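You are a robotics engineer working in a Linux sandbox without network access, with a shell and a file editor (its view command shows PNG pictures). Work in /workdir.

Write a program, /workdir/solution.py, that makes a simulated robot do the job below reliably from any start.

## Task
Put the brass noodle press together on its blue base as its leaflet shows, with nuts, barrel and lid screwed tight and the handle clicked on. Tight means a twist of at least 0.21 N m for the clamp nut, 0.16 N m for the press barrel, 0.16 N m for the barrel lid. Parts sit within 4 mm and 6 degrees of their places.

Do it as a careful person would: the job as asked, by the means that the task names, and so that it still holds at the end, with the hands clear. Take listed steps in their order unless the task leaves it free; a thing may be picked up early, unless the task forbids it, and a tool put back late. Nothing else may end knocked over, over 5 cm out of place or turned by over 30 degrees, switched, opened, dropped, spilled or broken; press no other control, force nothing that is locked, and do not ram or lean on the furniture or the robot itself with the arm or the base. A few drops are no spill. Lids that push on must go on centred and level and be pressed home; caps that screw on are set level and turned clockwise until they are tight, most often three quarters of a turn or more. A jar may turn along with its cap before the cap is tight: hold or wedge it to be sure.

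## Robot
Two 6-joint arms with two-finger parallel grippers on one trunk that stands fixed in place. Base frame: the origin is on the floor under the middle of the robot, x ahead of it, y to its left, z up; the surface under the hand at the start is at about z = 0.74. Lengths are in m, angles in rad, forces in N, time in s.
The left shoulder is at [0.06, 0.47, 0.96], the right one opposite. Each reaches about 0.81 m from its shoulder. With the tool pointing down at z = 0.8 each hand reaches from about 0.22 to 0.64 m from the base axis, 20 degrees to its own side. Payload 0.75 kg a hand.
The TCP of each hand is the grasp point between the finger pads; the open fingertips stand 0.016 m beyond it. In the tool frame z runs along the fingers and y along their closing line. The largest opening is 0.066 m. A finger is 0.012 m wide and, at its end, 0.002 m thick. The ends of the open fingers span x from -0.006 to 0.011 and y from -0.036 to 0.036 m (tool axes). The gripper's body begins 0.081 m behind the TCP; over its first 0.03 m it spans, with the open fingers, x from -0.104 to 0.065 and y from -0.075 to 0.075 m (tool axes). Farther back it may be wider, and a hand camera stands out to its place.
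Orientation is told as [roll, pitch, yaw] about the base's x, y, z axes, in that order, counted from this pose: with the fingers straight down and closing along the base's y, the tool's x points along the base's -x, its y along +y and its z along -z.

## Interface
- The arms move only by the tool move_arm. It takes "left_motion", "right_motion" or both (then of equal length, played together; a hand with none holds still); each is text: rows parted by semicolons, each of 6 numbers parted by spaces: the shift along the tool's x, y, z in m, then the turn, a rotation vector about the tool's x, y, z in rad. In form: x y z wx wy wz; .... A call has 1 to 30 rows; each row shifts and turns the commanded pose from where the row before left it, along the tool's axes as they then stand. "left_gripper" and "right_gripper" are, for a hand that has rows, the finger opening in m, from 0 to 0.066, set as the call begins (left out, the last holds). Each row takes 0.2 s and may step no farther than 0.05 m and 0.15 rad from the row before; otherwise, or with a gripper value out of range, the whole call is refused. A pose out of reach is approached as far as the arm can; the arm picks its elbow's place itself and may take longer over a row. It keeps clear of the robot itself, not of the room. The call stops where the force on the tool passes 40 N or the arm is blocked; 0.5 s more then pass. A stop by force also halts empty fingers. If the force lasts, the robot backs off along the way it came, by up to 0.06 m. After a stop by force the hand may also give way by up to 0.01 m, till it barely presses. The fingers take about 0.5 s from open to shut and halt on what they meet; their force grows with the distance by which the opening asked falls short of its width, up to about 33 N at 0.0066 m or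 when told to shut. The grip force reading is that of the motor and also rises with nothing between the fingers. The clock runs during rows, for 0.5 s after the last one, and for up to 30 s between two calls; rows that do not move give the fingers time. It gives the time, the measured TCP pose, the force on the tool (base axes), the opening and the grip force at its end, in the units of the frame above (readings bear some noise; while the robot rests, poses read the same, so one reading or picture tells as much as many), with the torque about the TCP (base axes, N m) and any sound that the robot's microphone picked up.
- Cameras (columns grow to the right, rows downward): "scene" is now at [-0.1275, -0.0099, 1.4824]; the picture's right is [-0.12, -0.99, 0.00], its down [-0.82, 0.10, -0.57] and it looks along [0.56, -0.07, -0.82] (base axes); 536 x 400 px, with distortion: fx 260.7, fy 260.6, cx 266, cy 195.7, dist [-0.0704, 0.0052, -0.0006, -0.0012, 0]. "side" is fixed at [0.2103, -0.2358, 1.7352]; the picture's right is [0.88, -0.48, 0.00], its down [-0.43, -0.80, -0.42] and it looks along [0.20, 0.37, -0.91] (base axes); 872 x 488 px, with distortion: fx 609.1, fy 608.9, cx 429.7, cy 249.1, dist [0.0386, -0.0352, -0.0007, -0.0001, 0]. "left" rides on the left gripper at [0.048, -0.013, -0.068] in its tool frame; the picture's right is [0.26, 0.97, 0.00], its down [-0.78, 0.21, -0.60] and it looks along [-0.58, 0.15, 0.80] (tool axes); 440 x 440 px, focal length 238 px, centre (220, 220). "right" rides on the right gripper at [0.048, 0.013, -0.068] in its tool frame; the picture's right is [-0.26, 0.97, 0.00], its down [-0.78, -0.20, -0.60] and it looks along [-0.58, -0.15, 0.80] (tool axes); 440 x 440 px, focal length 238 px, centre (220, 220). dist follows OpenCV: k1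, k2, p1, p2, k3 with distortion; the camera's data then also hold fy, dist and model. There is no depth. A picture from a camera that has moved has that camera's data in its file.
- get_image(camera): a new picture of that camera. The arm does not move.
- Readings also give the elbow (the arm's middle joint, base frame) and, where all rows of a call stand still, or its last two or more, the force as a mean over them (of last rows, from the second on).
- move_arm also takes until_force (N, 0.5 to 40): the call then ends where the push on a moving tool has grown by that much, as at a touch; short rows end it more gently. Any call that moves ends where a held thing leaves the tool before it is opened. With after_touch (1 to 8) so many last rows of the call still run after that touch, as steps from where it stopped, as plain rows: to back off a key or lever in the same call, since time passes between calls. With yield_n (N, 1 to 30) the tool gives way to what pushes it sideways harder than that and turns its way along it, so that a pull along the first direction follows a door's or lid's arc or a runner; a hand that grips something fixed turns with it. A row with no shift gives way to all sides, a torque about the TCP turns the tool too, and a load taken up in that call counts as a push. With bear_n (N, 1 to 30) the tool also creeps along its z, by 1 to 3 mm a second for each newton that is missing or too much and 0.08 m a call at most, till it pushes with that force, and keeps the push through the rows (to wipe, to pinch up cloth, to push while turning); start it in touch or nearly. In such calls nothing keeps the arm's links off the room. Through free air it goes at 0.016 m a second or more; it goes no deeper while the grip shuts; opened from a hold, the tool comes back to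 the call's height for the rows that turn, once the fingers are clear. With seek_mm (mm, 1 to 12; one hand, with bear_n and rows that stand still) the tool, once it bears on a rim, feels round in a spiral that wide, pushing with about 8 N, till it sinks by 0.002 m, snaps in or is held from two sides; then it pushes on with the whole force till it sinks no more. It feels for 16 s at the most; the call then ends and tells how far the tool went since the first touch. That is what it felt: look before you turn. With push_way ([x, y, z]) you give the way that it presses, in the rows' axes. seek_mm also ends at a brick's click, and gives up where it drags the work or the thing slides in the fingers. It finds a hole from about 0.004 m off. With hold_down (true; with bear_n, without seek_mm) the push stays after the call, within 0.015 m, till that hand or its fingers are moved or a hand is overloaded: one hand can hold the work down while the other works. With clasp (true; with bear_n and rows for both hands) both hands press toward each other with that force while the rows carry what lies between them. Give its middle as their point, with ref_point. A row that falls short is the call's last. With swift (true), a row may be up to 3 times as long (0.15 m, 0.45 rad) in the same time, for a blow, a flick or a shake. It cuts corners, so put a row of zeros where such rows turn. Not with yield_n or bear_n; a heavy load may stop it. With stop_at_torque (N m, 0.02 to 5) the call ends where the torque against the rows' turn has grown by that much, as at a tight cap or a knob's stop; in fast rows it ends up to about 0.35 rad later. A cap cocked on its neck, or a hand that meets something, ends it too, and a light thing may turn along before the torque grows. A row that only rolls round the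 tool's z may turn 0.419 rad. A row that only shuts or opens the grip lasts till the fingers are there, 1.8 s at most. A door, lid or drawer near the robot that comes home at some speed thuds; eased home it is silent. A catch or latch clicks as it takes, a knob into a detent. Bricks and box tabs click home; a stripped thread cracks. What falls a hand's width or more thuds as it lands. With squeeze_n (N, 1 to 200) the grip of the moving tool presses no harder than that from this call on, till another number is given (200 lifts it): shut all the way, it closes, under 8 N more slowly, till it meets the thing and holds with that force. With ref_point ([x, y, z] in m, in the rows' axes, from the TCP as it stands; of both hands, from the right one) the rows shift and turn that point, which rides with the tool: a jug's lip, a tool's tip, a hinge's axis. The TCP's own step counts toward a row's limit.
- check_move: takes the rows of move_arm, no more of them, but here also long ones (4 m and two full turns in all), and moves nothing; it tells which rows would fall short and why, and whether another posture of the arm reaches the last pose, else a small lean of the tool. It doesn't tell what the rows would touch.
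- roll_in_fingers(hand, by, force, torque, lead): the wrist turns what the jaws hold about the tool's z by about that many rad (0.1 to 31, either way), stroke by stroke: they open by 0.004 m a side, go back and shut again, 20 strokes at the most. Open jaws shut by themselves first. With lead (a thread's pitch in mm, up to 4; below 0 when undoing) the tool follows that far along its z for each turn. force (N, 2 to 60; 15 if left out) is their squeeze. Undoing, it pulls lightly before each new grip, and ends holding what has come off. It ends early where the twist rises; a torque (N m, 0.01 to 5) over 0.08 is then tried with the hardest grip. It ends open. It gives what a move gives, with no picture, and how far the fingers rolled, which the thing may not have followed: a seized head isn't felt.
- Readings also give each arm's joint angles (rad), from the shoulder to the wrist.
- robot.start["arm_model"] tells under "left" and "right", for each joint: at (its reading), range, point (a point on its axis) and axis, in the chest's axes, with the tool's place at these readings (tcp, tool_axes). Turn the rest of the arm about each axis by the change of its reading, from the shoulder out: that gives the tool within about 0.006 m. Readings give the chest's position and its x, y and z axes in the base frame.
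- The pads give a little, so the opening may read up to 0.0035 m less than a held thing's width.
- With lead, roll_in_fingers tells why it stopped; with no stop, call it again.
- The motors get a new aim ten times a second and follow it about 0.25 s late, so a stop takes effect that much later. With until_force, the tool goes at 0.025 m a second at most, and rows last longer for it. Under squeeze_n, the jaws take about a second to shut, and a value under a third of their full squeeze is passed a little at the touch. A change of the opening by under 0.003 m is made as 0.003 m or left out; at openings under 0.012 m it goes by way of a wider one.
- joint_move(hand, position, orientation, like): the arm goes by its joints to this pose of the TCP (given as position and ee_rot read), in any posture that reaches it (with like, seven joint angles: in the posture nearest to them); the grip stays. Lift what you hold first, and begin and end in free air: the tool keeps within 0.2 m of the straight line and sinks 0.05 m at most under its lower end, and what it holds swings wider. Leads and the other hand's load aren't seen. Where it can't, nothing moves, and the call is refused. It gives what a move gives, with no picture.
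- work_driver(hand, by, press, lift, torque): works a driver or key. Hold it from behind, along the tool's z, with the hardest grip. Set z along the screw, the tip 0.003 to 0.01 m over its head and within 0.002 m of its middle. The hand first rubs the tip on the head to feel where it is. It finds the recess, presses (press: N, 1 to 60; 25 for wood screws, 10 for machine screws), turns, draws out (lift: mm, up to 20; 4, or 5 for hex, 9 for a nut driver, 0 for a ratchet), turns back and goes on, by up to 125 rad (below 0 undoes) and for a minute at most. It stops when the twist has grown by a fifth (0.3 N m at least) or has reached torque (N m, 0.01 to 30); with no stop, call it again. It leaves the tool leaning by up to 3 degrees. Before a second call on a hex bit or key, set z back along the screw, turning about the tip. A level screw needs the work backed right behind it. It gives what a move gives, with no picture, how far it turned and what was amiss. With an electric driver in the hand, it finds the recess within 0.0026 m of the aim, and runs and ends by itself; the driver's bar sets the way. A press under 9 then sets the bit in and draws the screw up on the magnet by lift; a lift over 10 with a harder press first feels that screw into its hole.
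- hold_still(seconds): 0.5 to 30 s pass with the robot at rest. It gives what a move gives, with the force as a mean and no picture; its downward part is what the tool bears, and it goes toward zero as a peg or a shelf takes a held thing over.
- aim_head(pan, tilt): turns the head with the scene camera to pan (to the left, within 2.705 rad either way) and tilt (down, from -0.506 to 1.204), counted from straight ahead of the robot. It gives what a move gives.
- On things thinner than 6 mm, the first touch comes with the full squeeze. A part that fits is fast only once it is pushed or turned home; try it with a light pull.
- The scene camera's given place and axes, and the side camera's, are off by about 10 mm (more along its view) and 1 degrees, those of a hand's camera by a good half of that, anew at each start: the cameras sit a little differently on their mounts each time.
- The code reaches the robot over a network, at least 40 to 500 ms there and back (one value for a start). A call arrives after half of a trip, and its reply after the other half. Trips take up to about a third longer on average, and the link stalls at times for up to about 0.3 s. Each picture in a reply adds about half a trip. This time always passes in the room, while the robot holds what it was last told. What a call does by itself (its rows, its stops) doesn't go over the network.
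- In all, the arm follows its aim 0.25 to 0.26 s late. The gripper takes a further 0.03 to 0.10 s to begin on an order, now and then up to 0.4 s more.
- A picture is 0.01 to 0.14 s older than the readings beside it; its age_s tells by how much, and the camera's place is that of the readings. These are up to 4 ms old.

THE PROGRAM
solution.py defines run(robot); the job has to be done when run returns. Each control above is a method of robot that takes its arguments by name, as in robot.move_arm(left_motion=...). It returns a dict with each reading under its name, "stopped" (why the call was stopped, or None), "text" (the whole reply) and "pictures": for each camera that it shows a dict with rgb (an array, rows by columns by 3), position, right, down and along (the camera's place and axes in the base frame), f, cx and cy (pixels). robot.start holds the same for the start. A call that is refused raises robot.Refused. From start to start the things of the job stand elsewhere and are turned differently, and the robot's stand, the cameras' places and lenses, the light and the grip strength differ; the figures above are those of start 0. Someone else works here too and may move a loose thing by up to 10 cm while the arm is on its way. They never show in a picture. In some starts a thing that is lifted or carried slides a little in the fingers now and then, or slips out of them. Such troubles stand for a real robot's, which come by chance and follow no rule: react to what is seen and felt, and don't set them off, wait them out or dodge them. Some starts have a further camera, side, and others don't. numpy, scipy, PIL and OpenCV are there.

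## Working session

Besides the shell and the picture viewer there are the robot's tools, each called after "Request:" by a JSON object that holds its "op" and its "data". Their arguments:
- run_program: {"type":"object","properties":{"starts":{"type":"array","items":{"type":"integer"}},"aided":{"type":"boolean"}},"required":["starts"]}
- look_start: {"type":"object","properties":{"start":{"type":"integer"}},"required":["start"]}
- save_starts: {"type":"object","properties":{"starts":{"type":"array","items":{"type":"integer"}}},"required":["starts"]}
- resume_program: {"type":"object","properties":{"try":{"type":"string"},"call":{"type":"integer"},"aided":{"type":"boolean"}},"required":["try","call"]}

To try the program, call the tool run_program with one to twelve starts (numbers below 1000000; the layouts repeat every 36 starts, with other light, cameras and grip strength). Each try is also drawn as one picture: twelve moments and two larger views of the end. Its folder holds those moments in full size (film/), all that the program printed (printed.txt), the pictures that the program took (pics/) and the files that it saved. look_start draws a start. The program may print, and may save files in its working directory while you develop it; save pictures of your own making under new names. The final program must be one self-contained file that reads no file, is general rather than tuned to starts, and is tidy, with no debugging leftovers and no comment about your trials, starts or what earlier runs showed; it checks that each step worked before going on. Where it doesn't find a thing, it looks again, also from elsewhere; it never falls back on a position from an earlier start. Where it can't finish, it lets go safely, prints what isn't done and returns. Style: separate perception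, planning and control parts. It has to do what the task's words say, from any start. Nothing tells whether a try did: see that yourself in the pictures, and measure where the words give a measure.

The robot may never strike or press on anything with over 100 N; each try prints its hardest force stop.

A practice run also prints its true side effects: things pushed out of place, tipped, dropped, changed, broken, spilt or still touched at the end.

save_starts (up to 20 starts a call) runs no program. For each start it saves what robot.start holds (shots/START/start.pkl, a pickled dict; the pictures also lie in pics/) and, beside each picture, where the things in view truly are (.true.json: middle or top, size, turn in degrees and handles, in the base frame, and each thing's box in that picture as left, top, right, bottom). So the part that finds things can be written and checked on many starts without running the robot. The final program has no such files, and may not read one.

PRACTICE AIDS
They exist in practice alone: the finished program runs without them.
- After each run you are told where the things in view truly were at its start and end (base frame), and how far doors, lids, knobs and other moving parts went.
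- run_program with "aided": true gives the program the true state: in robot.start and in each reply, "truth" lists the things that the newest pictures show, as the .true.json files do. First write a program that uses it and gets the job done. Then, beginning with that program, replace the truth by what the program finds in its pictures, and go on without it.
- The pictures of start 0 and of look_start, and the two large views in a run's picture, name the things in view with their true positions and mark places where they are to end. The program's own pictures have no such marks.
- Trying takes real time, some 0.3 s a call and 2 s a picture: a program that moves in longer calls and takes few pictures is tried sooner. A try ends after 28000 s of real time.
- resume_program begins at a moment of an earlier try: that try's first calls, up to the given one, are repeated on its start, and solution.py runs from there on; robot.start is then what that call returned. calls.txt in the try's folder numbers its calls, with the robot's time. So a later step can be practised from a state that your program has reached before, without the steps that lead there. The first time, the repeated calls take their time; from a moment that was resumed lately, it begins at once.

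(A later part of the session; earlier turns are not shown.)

View /workdir/v/m.png

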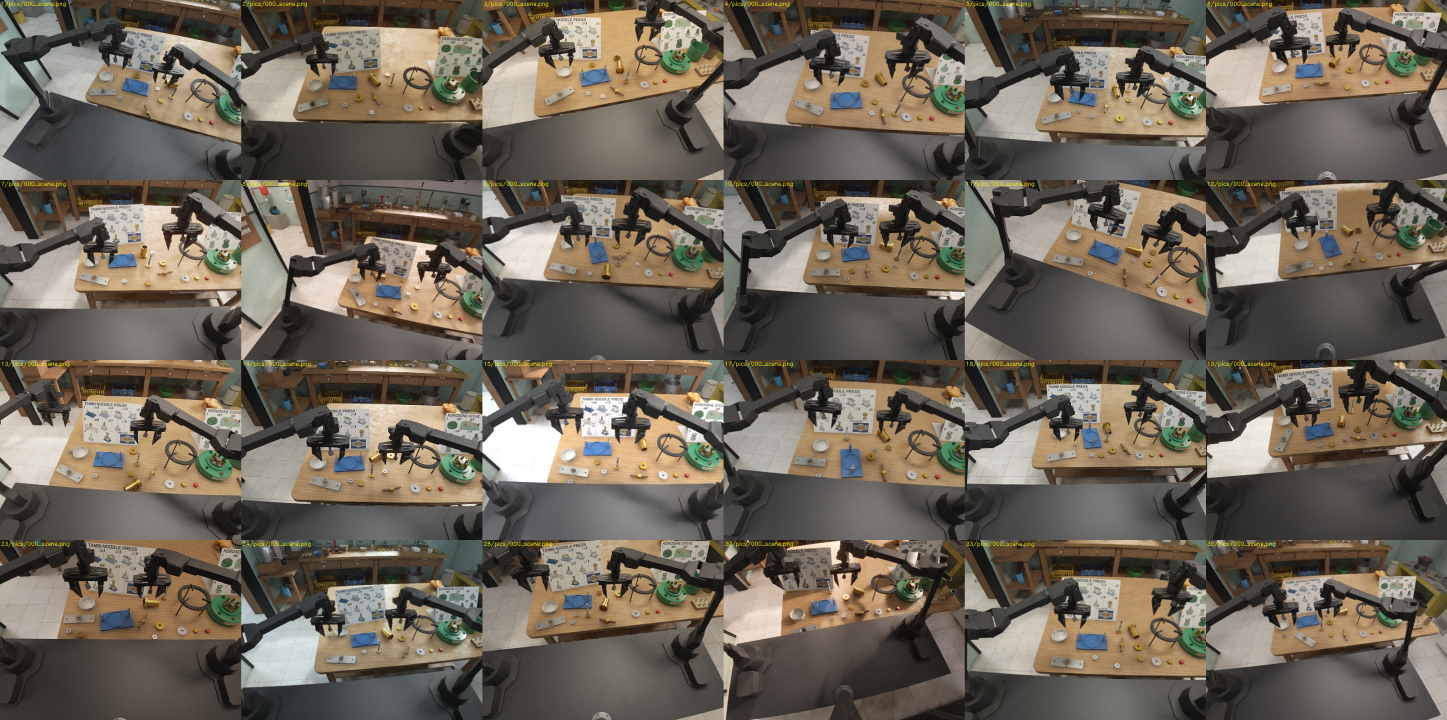

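```bash
cd /workdir && wc -l src/*.py tools/* exp/* && cat src/a_geometry.py src/b_shapes.py
```

```text
   171 src/a_geometry.py
   191 src/b_shapes.py
   364 src/c_vision.py
   206 src/d_plan.py
   140 src/e_control.py
    68 src/f_handling.py
    86 tools/base.py
     5 tools/build.sh
    37 tools/cal1.py
    32 tools/cal2.py
     7 tools/crop.py
    94 tools/dev.py
    35 tools/dims.py
    30 tools/fing.py
    45 tools/fing2.py
    66 tools/fit0.py
    24 tools/fric.py
    17 tools/g1.py
    17 tools/gain.py
    10 tools/ls_starts.py
    14 tools/mont.py
    21 tools/p1.py
    26 tools/rz.py
    22 tools/t1.py
    34 tools/t2.py
     4 tools/tail.py
    96 tools/vis0.py
    94 exp/common.py
    20 exp/e1.py
    12 exp/e2.py
    10 exp/e3.py
    30 exp/e4.py
    16 exp/e5.py
    13 exp/e6.py
  2057 total
import cv2
import numpy as np

MM = 1e-3
DEG = np.pi / 180
TABLE = 0.74
UP = np.array([0.0, 0.0, 1.0])
HANDS = ("left", "right")


class Trouble(Exception):
    """A step did not work as planned."""


# ======================================================================================
# Geometry and kinematics
# ======================================================================================

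def rot(vector):
    return cv2.Rodrigues(np.asarray(vector, float))[0]


def rotvec(R):
    return cv2.Rodrigues(np.ascontiguousarray(R))[0].ravel()


def rot_x(a):
    c, s = np.cos(a), np.sin(a)
    return np.array([[1.0, 0, 0], [0, c, -s], [0, s, c]])


def rot_y(a):
    c, s = np.cos(a), np.sin(a)
    return np.array([[c, 0, s], [0, 1.0, 0], [-s, 0, c]])


def rot_z(a):
    c, s = np.cos(a), np.sin(a)
    return np.array([[c, -s, 0], [s, c, 0], [0, 0, 1.0]])


def pose(R=None, p=(0, 0, 0)):
    T = np.eye(4)
    if R is not None:
        T[:3, :3] = R
    T[:3, 3] = p
    return T


def inverse(T):
    return pose(T[:3, :3].T, -T[:3, :3].T @ T[:3, 3])


def apply(T, points):
    return np.asarray(points) @ T[:3, :3].T + T[:3, 3]


def shifted(T, by):
    return pose(T[:3, :3], T[:3, 3] + by)


def raised(T, by):
    return shifted(T, UP * by)


def nudged(T, twist):
    """T turned about its own origin and shifted, both in its parent's axes."""
    return pose(rot(twist[:3]) @ T[:3, :3], T[:3, 3] + twist[3:])


def twist_between(A, B):
    return np.r_[rotvec(B[:3, :3] @ A[:3, :3].T), B[:3, 3] - A[:3, 3]]


def unit(v):
    return v / (np.linalg.norm(v, axis=-1, keepdims=True) + 1e-12)


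def norm(v):
    return float(np.linalg.norm(v))


def angle_between(a, b):
    return float(np.arccos(np.clip(unit(a) @ unit(b), -1, 1)))


def turn_onto(a, b):
    """The least rotation that takes direction a onto direction b."""
    return rot(unit(np.cross(a, b)) * angle_between(a, b))


def wrap(angle, period=2 * np.pi):
    return (angle + period / 2) % period - period / 2


def heading(v):
    return float(np.arctan2(v[1], v[0]))


def orthonormal(M):
    u, _, vt = np.linalg.svd(M)
    return u @ vt


TOOL_DOWN = np.diag([-1.0, 1.0, -1.0])
SHOULDER = {"left": np.array([0.06, 0.47, 0.96]), "right": np.array([0.06, -0.47, 0.96])}
MIRROR = {"left": -1.0, "right": 1.0}
UPPER_ARM, UPPER_ARM_BEND, FOREARM, HAND_LENGTH = np.hypot(0.3, 0.06), np.arctan2(0.06, 0.3), 0.3, 0.2
JOINT_LOW = np.array([-3.0, -1.7, 0.38, -2.6, 0.25, -2.98])
JOINT_HIGH = np.array([3.0, 1.19, 2.9, 2.6, 2.15, 2.98])
OPEN = 0.066
TIP = 0.016


def read_pose(reply, hand):
    roll, pitch, yaw = reply[hand + "_ee_rot"]
    return pose(rot_z(yaw) @ rot_y(pitch) @ rot_x(roll) @ TOOL_DOWN, reply[hand + "_position"])


def arm_links(hand, q):
    """Elbow, wrist and tool pose for six joint angles."""
    m = MIRROR[hand]
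    R = rot_z(m * q[0])
    elbow = SHOULDER[hand] + (R @ rot_y(q[1] + UPPER_ARM_BEND))[:, 2] * UPPER_ARM
    R = R @ rot_y(q[1] + q[2])
    wrist = elbow + R[:, 2] * FOREARM
    R = R @ rot_z(m * q[3]) @ rot_y(q[4]) @ rot_z(m * q[5])
    return elbow, wrist, pose(R, wrist + R[:, 2] * HAND_LENGTH)


def forward(hand, q):
    return arm_links(hand, q)[2]


def joints_for(hand, T):
    """Joint angles for a tool pose; beyond reach they are those of the stretched arm."""
    m = MIRROR[hand]
    w = T[:3, 3] - HAND_LENGTH * T[:3, 2] - SHOULDER[hand]
    d = norm(w)
    lean = np.arctan2(np.hypot(w[0], w[1]), w[2])
    upper = lean - np.arccos(np.clip((UPPER_ARM ** 2 + d * d - FOREARM ** 2) / (2 * UPPER_ARM * d), -1, 1))
    fore = lean + np.arccos(np.clip((FOREARM ** 2 + d * d - UPPER_ARM ** 2) / (2 * FOREARM * d), -1, 1))
    M = (rot_z(heading(w)) @ rot_y(fore)).T @ T[:3, :3]
    return np.array([m * heading(w), upper - UPPER_ARM_BEND, fore - upper + UPPER_ARM_BEND,
                     m * np.arctan2(M[1, 2], M[0, 2]), np.arccos(np.clip(M[2, 2], -1, 1)),
                     m * np.arctan2(M[2, 1], -M[2, 0])])


def within_limits(q, margin=0.0):
    return bool(np.all(q > JOINT_LOW + margin) and np.all(q < JOINT_HIGH - margin))


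def gravity_levers(q):
    """Levers of the arm's weight about the shoulder and the elbow."""
    hand = np.sin(q[1] + q[2] + q[4] * np.cos(q[3])) * HAND_LENGTH
    elbow = np.sin(q[1] + q[2]) * FOREARM + 0.5 * hand
    return np.sin(q[1] + UPPER_ARM_BEND) * UPPER_ARM + 0.6 * elbow, elbow


def straight_path(hand, start, goal, step=0.03, turn=0.1):
    """Joint angles along a straight tool path, with the last joint turning evenly."""
    A, B = forward(hand, start), forward(hand, goal)
    swing = angle_between(A[:3, 2], B[:3, 2]) + np.abs(goal - start) @ [0.7, 0, 0, 0.4, 0, 1]
    count = int(np.ceil(max(norm(B[:3, 3] - A[:3, 3]) / step, swing / turn, 1)))
    path = []
    for t in np.arange(1, count) / count:
        axis = A[:3, 2] * (1 - t) + B[:3, 2] * t
        q = joints_for(hand, pose(turn_onto(A[:3, 2], axis) @ A[:3, :3], A[:3, 3] * (1 - t) + B[:3, 3] * t))
        q[5] = start[5] * (1 - t) + goal[5] * t
        path.append(q)
    return path + [goal]


# ======================================================================================
# Perception: shapes of the things (sizes in mm, origin under the middle, z up)
# ======================================================================================

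def slab_interval(origin, ray, low, high):
    ray = np.where(np.abs(ray) < 1e-9, 1e-9, ray)
    a, b = (low - origin) / ray, (high - origin) / ray
    return np.minimum(a, b), np.maximum(a, b)


def cylinder_interval(origin, ray, radius):
    a = (ray[:, :2] ** 2).sum(1) + 1e-12
    b = (origin[:, :2] * ray[:, :2]).sum(1)
    disc = b * b - a * ((origin[:, :2] ** 2).sum(1) - radius ** 2)
    root = np.sqrt(np.maximum(disc, 0))
    return np.where(disc > 0, (-b - root) / a, 9.0), np.where(disc > 0, (-b + root) / a, -9.0)


class Solid:
    """A tube, or a box if `size` holds two half widths; it runs from z0 to z1 in `frame`."""

    def __init__(self, z0, z1, size, bore=0.0, x=0.0, frame=None, outline=1.0):
        self.z0, self.z1, self.bore = z0 * MM, z1 * MM, bore * MM
        self.size = np.asarray(size) * MM
        self.round = self.size.ndim == 0
        self.frame = pose(p=(x * MM, 0, 0)) if frame is None else frame
        self.back = inverse(self.frame)
        self.outline = outline if self.round else 0.0

    def hides(self, points, eye, skin=0.25 * MM):
        origin = apply(self.back, points)
        ray = apply(self.back, eye) - origin
        spans = [slab_interval(origin[:, 2], ray[:, 2], self.z0 + skin, self.z1 - skin)]
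        if self.round:
            spans.append(cylinder_interval(origin, ray, self.size - skin))
        else:
            spans += [slab_interval(origin[:, i], ray[:, i], skin - self.size[i], self.size[i] - skin)
                      for i in (0, 1)]
        enter = np.maximum(np.max([s[0] for s in spans], 0), 0)
        leave = np.minimum(np.min([s[1] for s in spans], 0), 1)
        hit = enter < leave
        if self.bore:
            bore_in, bore_out = cylinder_interval(origin, ray, self.bore + skin)
            hit &= (bore_in > enter) | (bore_out < leave)
        return hit

    def distance(self, points):
        p = apply(self.back, points)
        along = np.maximum(self.z0 - p[:, 2], p[:, 2] - self.z1)
        if self.round:
            radial = np.hypot(p[:, 0], p[:, 1])
            gaps = [along, np.maximum(radial - self.size, (self.bore or -1) - radial)]
        else:
            gaps = [along, np.abs(p[:, 0]) - self.size[0], np.abs(p[:, 1]) - self.size[1]]
        return np.linalg.norm(np.maximum(gaps, 0), axis=0) + np.minimum(np.max(gaps, 0), 0)

    def silhouette(self, eye):
        e = apply(self.back, eye)
        spread = np.arccos(min(1.0, self.size / max(np.hypot(e[0], e[1]), 1e-6)))
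        sides = []
        for a in (heading(e) - spread, heading(e) + spread):
            x, y = self.size / MM * np.cos(a), self.size / MM * np.sin(a)
            sides.append(line((x, y, self.z0 / MM), (x, y, self.z1 / MM), self.outline))
        return moved_edges(self.frame, np.vstack(sides))


def line(a, b, weight=1.0, spacing=4.0):
    """Edge samples: rows of point, tangent as long as the sample, weight."""
    a, b = np.array(a, float), np.array(b, float)
    n = int(np.clip(norm(b - a) / spacing, 4, 28))
    t = (np.arange(n)[:, None] + 0.5) / n
    return np.c_[(a + (b - a) * t) * MM, np.tile((b - a) / n * MM, (n, 1)), np.full(n, weight)]


def circle(z, radius, weight=1.0, x=0.0):
    n = int(np.clip(2.5 * radius, 16, 56))
    a = (np.arange(n) + 0.5) * 2 * np.pi / n
    points = np.c_[x + radius * np.cos(a), radius * np.sin(a), np.full(n, z)]
    return np.c_[points * MM, np.c_[-np.sin(a), np.cos(a), 0 * a] * 2 * np.pi * radius / n * MM, np.full(n, weight)]


def rectangle(z, half_x, half_y, weight=1.0):
    corners = [(half_x, half_y, z), (-half_x, half_y, z), (-half_x, -half_y, z), (half_x, -half_y, z)]
    return np.vstack([line(corners[i - 1], corners[i], weight) for i in range(4)])


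def moved_edges(T, edges):
    return np.c_[apply(T, edges[:, :3]), edges[:, 3:6] @ T[:3, :3].T, edges[:, 6]]


class Shape:
    """Solids and edges of a thing. `period` is the turn after which it looks the same (0: any)."""

    def __init__(self, solids, edges, radius, height, period=0.0):
        self.solids, self.fixed_edges = solids, np.vstack(edges)
        self.radius, self.height, self.period = radius * MM, height * MM, period

    def edges(self, eye):
        return np.vstack([self.fixed_edges] + [s.silhouette(eye) for s in self.solids if s.outline])

    def hides(self, points, eye):
        return np.any([s.hides(points, eye) for s in self.solids], 0)

    def distance(self, points):
        return np.min([s.distance(points) for s in self.solids], 0)


POST_X = 78.0
HANDLE_BAR = pose(rot_y(np.pi / 2), (0, 0, 20 * MM))
SHAPES = {
    "base": Shape(
        [Solid(5.5, 15, (99.5, 61.5)), Solid(15, 19.5, 56.7, 53, outline=0)]
        + [Solid(15, 84.7, 8.2, x=x) for x in (-POST_X, POST_X)]
        + [Solid(84.7, 108, 3.9, x=x, outline=0.6) for x in (-POST_X, POST_X)],
        [rectangle(15, 99.5, 61.5), rectangle(6, 99.7, 61.7, 0.5), circle(18, 52.9, 0.6), circle(15, 56.7, 0.4)]
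        + [circle(z, r, w, x) for x in (-POST_X, POST_X)
           for z, r, w in ((84.7, 8.3, 1), (15, 8.2, 0.4), (109.2, 3.0, 0.7))],
        118, 109, np.pi),
    "dish": Shape(
        [Solid(0, 30, 51.5, 49.5, outline=0.4)],
        [circle(29.5, 52.0), circle(1, 51.2, 0.4)], 52, 30),
    "bridge": Shape(
        [Solid(0, 9, (95, 29), 15), Solid(9, 16.7, 25.3, 21.2, outline=0)],
        [rectangle(9, 95, 29), rectangle(0, 95, 29, 0.4), circle(9, 4.45, 1, -POST_X), circle(9, 4.45, 1, POST_X),
         circle(9, 14.9), circle(15.3, 21.2, 0.6), circle(16.7, 25.3, 0.6), circle(9, 25.3, 0.4)],
        99, 17, np.pi),
    "nut": Shape(
        [Solid(0, 15, 14.7, outline=0.5)],
        [circle(15, 14.75), circle(15, 3.8), circle(0, 14.75, 0.4)], 15, 15),
    "die": Shape(
        [Solid(0, 14.8, 20.4, outline=0.6)],
        [circle(16, 18.9, 0.7), circle(14.8, 20.4), circle(1, 20.3, 0.5)], 20.5, 16),
    "barrel": Shape(
        [Solid(0, 18.6, 29.7, 26, outline=0.7), Solid(10, 18.6, 29.7, 18.2, outline=0), Solid(18.6, 94.5, 22.2, 18.2)],
        [circle(0, 29.7, 0.6), circle(18.6, 29.8), circle(18.6, 22.2, 0.6), circle(94.5, 22.2), circle(94, 18.2)],
        30, 95),
    "plunger": Shape(
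        [Solid(0, 13.5, 17.2, outline=0.6), Solid(13.5, 125.5, 5.4)],
        [circle(13.5, 17.0), circle(1, 17.2, 0.5), circle(126, 4.5, 0.7)], 17.5, 126),
    "lid": Shape(
        [Solid(0, 19, 27.8, 6, outline=0.5)],
        [circle(19, 27.9), circle(19, 6.0), circle(0, 27.9, 0.5)], 28, 19),
    "handle": Shape(
        [Solid(0, 25.2, 14, outline=0.6), Solid(-55, 55, 7.5, frame=HANDLE_BAR)],
        [circle(28, 11.0), circle(25.2, 14.0, 0.7), circle(0, 13.9, 0.4)]
        + [moved_edges(HANDLE_BAR, circle(z, 7.0, 0.6)) for z in (-55, 55)],
        55, 28, np.pi),
    "stand": Shape([Solid(0, 143, 97, outline=0)], [circle(143, 97)], 97, 143),
    "leaflet": Shape([Solid(0, 33 * (i + 1), (210, 96 - 11.5 * i)) for i in range(8)], [rectangle(0, 210, 96)], 232, 265, np.pi),
    "small": Shape([Solid(0, 28, 29, outline=0)], [circle(0, 29)], 29, 28),
}


def finger_edges(opening):
    """The outline of both fingers as the hand's camera sees it, in tool axes."""
    y, edges = opening / 2 / MM, []
    for s in (-1, 1):
        edges += [line((-17.3, s * (y + 4.5), -30), (-0.9, s * y, 15), spacing=3),
                  line((0.1, s * y, 16), (7.7, s * y, 16), spacing=3),
                  line((8.9, s * (y + 3.4), 15), (15.9, s * (y + 17.6), -19), spacing=3)]
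    return np.vstack(edges)


def finger_points(opening, side):
    """Points on one finger, in tool axes."""
    z = np.array([16, 11, 5, -2, -10, -19, -29, -40, -51, -62, -73])
    low, high, inner, outer = (np.interp(-z, (-16, 19, 57), v)
                               for v in ((-1, -14, -28), (9, 16, 23), (0, 3.5, 7), (3, 17.5, 29)))
    return np.vstack([np.c_[x, side * (y + opening / 2 / MM), z]
                      for x in (low, (low + high) / 2, high) for y in (inner, outer)]) * MM


def box_points(*spans, spacing=17):
    axes = [np.linspace(low, high, int((high - low) / spacing) + 2) for low, high in spans]
    points = np.stack(np.meshgrid(*axes), -1).reshape(-1, 3)
    return points[np.any((points == points.min(0)) | (points == points.max(0)), 1)] * MM


GRIPPER_BODY = np.vstack([box_points((-30, 18), (-76, 76), (-103, -78)),
                          box_points((-40, 24), (-24, 24), (-210, -100), spacing=25),
                          box_points((32, 65), (-22, 22), (-93, -75)),
                          box_points((-115, -60), (-22, 22), (-142, -98), spacing=23)])


def gripper_points(opening):
    """Points on the gripper in tool axes, and the room that each needs."""
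    fingers = np.vstack([finger_points(opening, side) for side in (-1, 1)])
    room = np.r_[np.interp(fingers[:, 2], (-0.06, TIP), (4 * MM, 0.5 * MM)), np.full(len(GRIPPER_BODY), 7 * MM)]
    return np.vstack([fingers, GRIPPER_BODY]), room
```

```bash
cd /workdir && cat src/c_vision.py
```

```text
# ======================================================================================
# Perception: pictures, and an estimate of where hands and things truly are
# ======================================================================================

EDGE_LEVEL = 0.035
OPPONENT_COLOURS = np.array([[0.33, 0.34, 0.33], [0.8, -0.8, 0], [0.4, 0.4, -0.8]], np.float32)


def sample(image, uv, method=cv2.INTER_LINEAR):
    """Image values at pixel positions of any array shape."""
    flat = np.asarray(uv, np.float32).reshape(-1, 2)
    grid = np.zeros((-(-max(len(flat), 1) // 1024) * 1024, 2), np.float32)
    grid[:len(flat)] = flat
    values = cv2.remap(image, grid.reshape(-1, 1024, 2), None, method)
    return values.reshape(len(grid), -1)[:len(flat)].reshape(uv.shape[:-1] + image.shape[2:])


def edge_tensor(rgb):
    """Per pixel, the products xx, 2xy, yy of colour gradients relative to the brightness."""
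    smooth = cv2.GaussianBlur(rgb.astype(np.float32), (0, 0), 0.7)
    level = cv2.GaussianBlur(smooth.mean(2), (0, 0), 3)[..., None] + 25
    colours = smooth @ OPPONENT_COLOURS.T
    gx, gy = cv2.Scharr(colours, -1, 1, 0) / 32 / level, cv2.Scharr(colours, -1, 0, 1) / 32 / level
    return np.dstack([(gx * gx).sum(2), 2 * (gx * gy).sum(2), (gy * gy).sum(2)])


def across(tensor, normal):
    """Squared edge strength across the given normals."""
    nx, ny = normal[..., 0], normal[..., 1]
    return np.maximum(tensor[..., 0] * nx * nx + tensor[..., 1] * nx * ny + tensor[..., 2] * ny * ny, 0)


class View:
    """One picture with its camera."""

    def __init__(self, picture):
        self.rgb = np.asarray(picture["rgb"])
        self.camera = pose(orthonormal(np.c_[picture["right"], picture["down"], picture["along"]]), picture["position"])
        self.focal = picture["f"]
        self.centre = np.array([picture["cx"], picture["cy"]]) - 0.5
        self.distortion = picture.get("dist")
        self.tensor = edge_tensor(self.rgb)
        self.soft_tensor = cv2.GaussianBlur(self.tensor, (0, 0), 0.9)
        self.usable = np.zeros(self.rgb.shape[:2], np.uint8)
        self.usable[3:-3, 3:-3] = 1

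    def pixels(self, local):
        ray = local[..., :2] / np.maximum(local[..., 2:], 1e-3)
        if self.distortion is not None:
            r2 = np.minimum((ray * ray).sum(-1, keepdims=True), 3.0)
            ray = ray * (1 + self.distortion[0] * r2 + self.distortion[1] * r2 * r2)
        return np.clip(ray * self.focal + self.centre, -9999, 9999)

    def project(self, points):
        return self.pixels(apply(inverse(self.camera), points))

    def sees(self, uv):
        return sample(self.usable, uv, cv2.INTER_NEAREST) > 0

    def trace(self, points, tangents):
        """Pixels, normals and lengths of edge samples given in the camera's axes."""
        uv = self.pixels(points)
        along = (self.pixels(points + tangents * 0.05) - uv) * 20
        return uv, unit(along[..., ::-1] * (-1, 1)), np.linalg.norm(along, axis=-1)

    def mask(self, points):
        """Leaves out the part of the picture that a convex body covers."""
        local = apply(inverse(self.camera), points)
        local = local[local[:, 2] > 3 * MM]
        if len(local) > 2:
            hull = cv2.convexHull(np.round(self.pixels(local)).astype(np.int32))
            cv2.fillConvexPoly(self.usable, hull, 0)
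            cv2.polylines(self.usable, [hull], True, 0, 7)

    def match(self, uv, normals, spread):
        """For each edge sample, the offset to the likeliest edge in the picture and its weight."""
        offsets = np.linspace(-1, 1, 21 if spread < 1.6 else 41) * max(2.5, 2.5 * spread)
        tensor = sample(self.tensor, uv[:, None] + normals[:, None] * offsets[:, None], cv2.INTER_CUBIC)
        power = across(tensor, normals[:, None])
        level = np.sqrt(power)
        left, middle, right = level[:, :-2], level[:, 1:-1], level[:, 2:]
        odds = ((middle >= left) & (middle > right)) * middle ** 2 / (middle ** 2 + EDGE_LEVEL ** 2)
        odds = odds * np.exp(-0.5 * (offsets[1:-1] / spread) ** 2)
        best = (np.arange(len(uv)), odds.argmax(1))
        fine = (left - right)[best] / (2 * (left - 2 * middle + right)[best] - 1e-9)
        offset = offsets[1:-1][best[1]] + np.clip(fine, -0.5, 0.5) * (offsets[1] - offsets[0])
        return offset, odds[best] ** 2 / (odds.sum(1) + 0.1)

    def support(self, edges, shifts):
        """How well the picture bears out edges at each of many shifts: the sum and its greatest possible value."""
        back = inverse(self.camera)
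        local = moved_edges(back, edges)
        _, normals, lengths = self.trace(local[:, :3], local[:, 3:6])
        uv = self.pixels(local[None, :, :3] + (shifts @ back[:3, :3].T)[:, None])
        tensor = sample(self.soft_tensor, uv)
        power = across(tensor, normals)
        power = np.maximum(power - 1.5 * (tensor[..., 0] + tensor[..., 2] - power), 0)
        weights = self.sees(uv) * (np.minimum(lengths, 6) * edges[:, 6])
        return (weights * power / (power + EDGE_LEVEL ** 2)).sum(1), weights.sum(1)


class Thing:
    """A thing's pose, kept relative to the table, a hand or another thing."""

    def __init__(self, name, block):
        self.name, self.kind, self.block = name, name.split()[0], block
        self.shape = SHAPES[self.kind]
        self.parent, self.local = None, None
        self.match = self.seen = 0.0

    @property
    def known(self):
        return self.local is not None

    def pose(self, change=None):
        local = self.local if change is None else nudged(self.local, change[self.block])
        return local if self.parent is None else self.parent.pose(change) @ local

    def unknowns(self):
        own = list(range(self.block.start, self.block.stop))
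        return own + (self.parent.unknowns() if self.parent else [])

    @property
    def place(self):
        return self.pose()[:3, 3]


class HandModel:
    """How a hand and its camera truly lie, given what the motors read.

    Its values: joint offsets (6), give of shoulder and elbow under the arm's weight (2), pose of the
    arm's foot (6), what these leave unexplained near the present posture (6), the camera's mount (6).
    """
    LOCAL = slice(14, 20)
    LOCAL_SPREAD = np.r_[[0.25 * DEG] * 3, [1.2 * MM] * 3]
    SPREAD = np.r_[np.array([0.5, 0.8, 0.8, 1.5, 1.8, 3.5]) * DEG, 0.012, 0.02, 0.4 * DEG, 0.4 * DEG, 1e-5,
                   6 * MM, 4 * MM, 5 * MM, LOCAL_SPREAD, [0.5 * DEG] * 3, [7 * MM] * 3]

    def __init__(self, hand, start, block):
        self.name, self.block = hand, block
        self.values = np.zeros(len(self.SPREAD))
        self.joints = self.seen_at = joints_for(hand, read_pose(start, hand))
        self.opening = start[hand + "_width"]
        self.given_mount = inverse(read_pose(start, hand)) @ View(start["pictures"][hand]).camera

    def _values(self, change):
        return self.values if change is None else self.values + change[self.block]

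    def true_pose(self, joints, change=None):
        v = self._values(change)
        q = joints + v[:6]
        q[1:3] += v[6:8] * gravity_levers(joints)
        foot = SHOULDER[self.name]
        T = pose(rot(v[8:11]), foot + v[11:14]) @ shifted(forward(self.name, q), -foot)
        return nudged(T, v[self.LOCAL])

    def joints_to_reach(self, T):
        aim = T
        for _ in range(3):
            aim = nudged(aim, twist_between(self.true_pose(joints_for(self.name, aim)), T))
        return joints_for(self.name, aim)

    def pose(self, change=None):
        return self.true_pose(self.joints, change)

    def mount(self, change=None):
        return nudged(self.given_mount, self._values(change)[20:])

    def camera(self, change=None):
        return self.pose(change) @ self.mount(change)

    def unknowns(self):
        return list(range(self.block.start, self.block.stop))


def on_table_spread(shift, turn=0.0):
    return np.array([1e-4, 1e-4, max(turn, 1e-4), shift, shift, 0.1 * MM])


class World:
    """One Kalman filter over both hand models and the poses of all things, fed by edges in pictures."""

    def __init__(self, start, names):
        size = len(HandModel.SPREAD)
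        self.hands = {h: HandModel(h, start, slice(i * size, (i + 1) * size)) for i, h in enumerate(HANDS)}
        self.things = {n: Thing(n, slice(2 * size + 6 * i, 2 * size + 6 * i + 6))
                       for i, n in enumerate(names)}
        self.cov = np.diag(np.r_[HandModel.SPREAD, HandModel.SPREAD, np.zeros(6 * len(names))] ** 2)

    def __getitem__(self, name):
        return self.things[name]

    def known(self):
        return [t for t in self.things.values() if t.known]

    def put(self, thing, T, spread, parent=None):
        """Starts a thing's estimate anew at world pose T; `spread` is in its parent's axes."""
        thing.parent = parent
        thing.local = T.copy() if parent is None else inverse(parent.pose()) @ T
        self.cov[thing.block, :] = self.cov[:, thing.block] = 0
        self.loosen(thing, spread)

    def loosen(self, thing, spread):
        self.cov[thing.block, thing.block] += np.diag(np.asarray(spread) ** 2)

    def jacobian(self, function, unknowns):
        base, J = function(None), np.zeros((6, len(self.cov)))
        for i in set(unknowns):
            change = np.zeros(len(self.cov))
            change[i] = 1e-4
            J[:, i] = twist_between(base, function(change)) / 1e-4
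        return J

    def _age(self, hand):
        """What was learnt near the last posture fades as the arm moves on."""
        keep = np.exp(-0.01 - (norm((hand.joints - hand.seen_at) * (1, 1, 1, 1, 1, 0.4)) / 0.8))
        local = slice(hand.block.start + hand.LOCAL.start, hand.block.start + hand.LOCAL.stop)
        hand.values[hand.LOCAL] *= keep
        self.cov[local, :] *= keep
        self.cov[:, local] *= keep
        self.cov[local, local] += np.diag((1 - keep ** 2) * hand.LOCAL_SPREAD ** 2)
        hand.seen_at = hand.joints

    def _solve(self, info, pull, change):
        gain = np.linalg.solve(np.eye(len(info)) + self.cov @ info, self.cov)
        return gain @ (pull + info @ change), (gain + gain.T) / 2

    def _accept(self, change, cov):
        for hand in self.hands.values():
            hand.values = hand.values + change[hand.block]
        for thing in self.known():
            thing.local = nudged(thing.local, change[thing.block])
        self.cov = cov

    def view_from(self, hand, picture):
        self._age(hand)
        view = View(picture)
        view.camera = hand.camera()
        for side in (-1, 1):
            view.mask(apply(hand.pose(), finger_points(hand.opening, side)))
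        return view

    def visible_edges(self, view, shape, T, skip=None, change=None):
        """The edges of a shape at pose T that neither it nor other known things hide, in world axes."""
        eye = view.camera[:3, 3]
        local_eye = apply(inverse(T), eye)
        edges = shape.edges(local_eye)
        edges = moved_edges(T, edges[~shape.hides(edges[:, :3], local_eye)])
        for other in self.known():
            if other is not skip and len(edges):
                back = inverse(other.pose(change))
                eye_there, points = apply(back, eye), apply(back, edges[:, :3])
                ray = unit(points.mean(0) - eye_there)
                reach = other.shape.radius + other.shape.height + shape.radius + shape.height
                if norm(np.cross(ray, eye_there)) < reach:
                    edges = edges[~other.shape.hides(points, eye_there)]
        return edges

    @staticmethod
    def _edge_equations(view, edges, origin, spread):
        """Normal equations for the twist of edges about `origin`, their match and their length in view."""
        back = inverse(view.camera)
        local = moved_edges(back, edges)
        uv, normals, lengths = view.trace(local[:, :3], local[:, 3:6])
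        keep = view.sees(uv) & (local[:, 2] > 0.02)
        if keep.sum() < 6:
            return np.zeros((6, 6)), np.zeros(6), 0.0, 0.0
        local, edges, uv, normals = local[keep], edges[keep], uv[keep], normals[keep]
        offset, match = view.match(uv, normals, spread)
        slope = np.c_[normals, -(normals * local[:, :2]).sum(1) / local[:, 2]] * view.focal / local[:, 2:3]
        slope = slope @ back[:3, :3]
        J = np.c_[np.cross(edges[:, :3] - origin, slope), slope]
        share = np.minimum(lengths[keep], 6) * edges[:, 6]
        weights = match * share / 4 / spread ** 2
        return J.T @ (J * weights[:, None]), J.T @ (weights * offset), match @ share / share.sum(), share.sum()

    def _fit(self, view, hand, things, change, spreads):
        camera_twist = self.jacobian(hand.camera, hand.unknowns())
        twists = {}
        for thing in things:
            lever = np.eye(6)
            lever[3:, :3] = np.cross(thing.place - hand.camera()[:3, 3], np.eye(3))
            twists[thing] = self.jacobian(thing.pose, thing.unknowns()) - lever @ camera_twist
        for spread in spreads:
            view.camera = hand.camera(change)
            info, pull = np.zeros_like(self.cov), np.zeros(len(self.cov))
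            for thing in things:
                T = thing.pose(change)
                edges = self.visible_edges(view, thing.shape, T, thing, change)
                H, b, thing.match, thing.seen = self._edge_equations(view, edges, T[:3, 3], spread)
                info += twists[thing].T @ H @ twists[thing]
                pull += twists[thing].T @ b
            change, cov = self._solve(info, pull, change)
        return change, cov

    def update(self, view, hand, things, guesses=(), spread=3.0, least=0.3):
        """Fits things to a picture, starting from `guesses` (thing, pose); returns those that matched."""
        start = np.zeros(len(self.cov))
        for thing, T in guesses:
            parent = np.eye(4) if thing.parent is None else thing.parent.pose(start)
            start[thing.block] = twist_between(thing.local, inverse(parent) @ T)
        spreads = np.r_[np.geomspace(spread, 1.0, 3 + int(2 * spread)), 1.0]
        things = list(things)
        while things:
            change, cov = self._fit(view, hand, things, start, spreads)
            good = [t for t in things if t.match > least and t.seen > 25]
            if all(t in good or t.seen == 0 for t in things):
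                self._accept(change, cov)
                things = good
                break
            things = good
        view.camera = hand.camera()
        return things

    def calibrate_mount(self, hand, views):
        """Finds where the camera sits on its hand from the outline of the open fingers."""
        edges = finger_edges(hand.opening)
        local = moved_edges(inverse(hand.mount()), edges)
        uv, normals, _ = views[0].trace(local[:, :3], local[:, 3:6])
        middles = np.repeat([half.mean(0) for half in np.split(uv, 2)], len(uv) // 2, 0)
        normals *= np.sign(((uv - middles) * normals).sum(1))[:, None]
        steps = np.arange(-20, 21) * MM
        shifts = np.stack(np.meshgrid(steps[7:-7], steps[7:-7], steps[::2]), -1).reshape(-1, 3)
        uv = views[0].pixels(local[None, :, :3] - shifts[:, None])
        score = 0
        for view in views:
            light = np.log(cv2.GaussianBlur(view.rgb.astype(np.float32).max(2), (0, 0), 1.5) + 15)
            outside, inside = (sample(light, np.clip(uv + side * normals, 0, len(light) - 1)) for side in (3, -3))
            score = score + np.clip(outside - inside, 0, 0.6).sum(1)
        change = np.zeros(len(self.cov))
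        change[hand.block][23:] = hand.mount()[:3, :3] @ shifts[score.argmax()]
        twist = -self.jacobian(hand.mount, hand.unknowns())
        for spread in (4, 3, 2, 1.5, 1, 1, 1):
            H, b, match = np.zeros((6, 6)), np.zeros(6), 0.0
            for view in views:
                view.camera = hand.mount(change)
                dH, db, dmatch, _ = self._edge_equations(view, edges, view.camera[:3, 3], spread)
                H, b, match = H + dH * 4 / len(views), b + db * 4 / len(views), match + dmatch / len(views)
            change, cov = self._solve(twist.T @ H @ twist, twist.T @ b, change)
        self._accept(change, cov)
        return match

    def search(self, views, shape, T, reach, turn=0.0, skip=None):
        """The pose near T, shifted level by up to `reach` and turned by up to `turn`, that fits best."""
        step = 1.6 * min(norm(v.camera[:3, 3] - T[:3, 3]) / v.focal for v in views)
        steps = np.arange(-int(reach / step) - 1, int(reach / step) + 2) * step
        shifts = np.stack(np.meshgrid(steps, steps, [0.0]), -1).reshape(-1, 3)
        count = int(turn * shape.radius / step / 1.3)
        best = (-1.0, T)
        for angle in np.linspace(-turn, turn, 2 * count + 1) if count else [0.0]:
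            turned = nudged(T, np.r_[0, 0, angle, 0, 0, 0])
            found, possible = 0.0, 0.0
            for view in views:
                edges = self.visible_edges(view, shape, turned, skip)
                if len(edges):
                    stride = 1 + len(edges) // 150
                    a, b = view.support(edges[::stride], shifts)
                    found, possible = found + a * stride, possible + b * stride
            score = found / (possible + np.max(possible) * 0.1 + 20)
            if np.max(score) > best[0]:
                best = (float(np.max(score)), shifted(turned, shifts[np.argmax(score)]))
        return best
```

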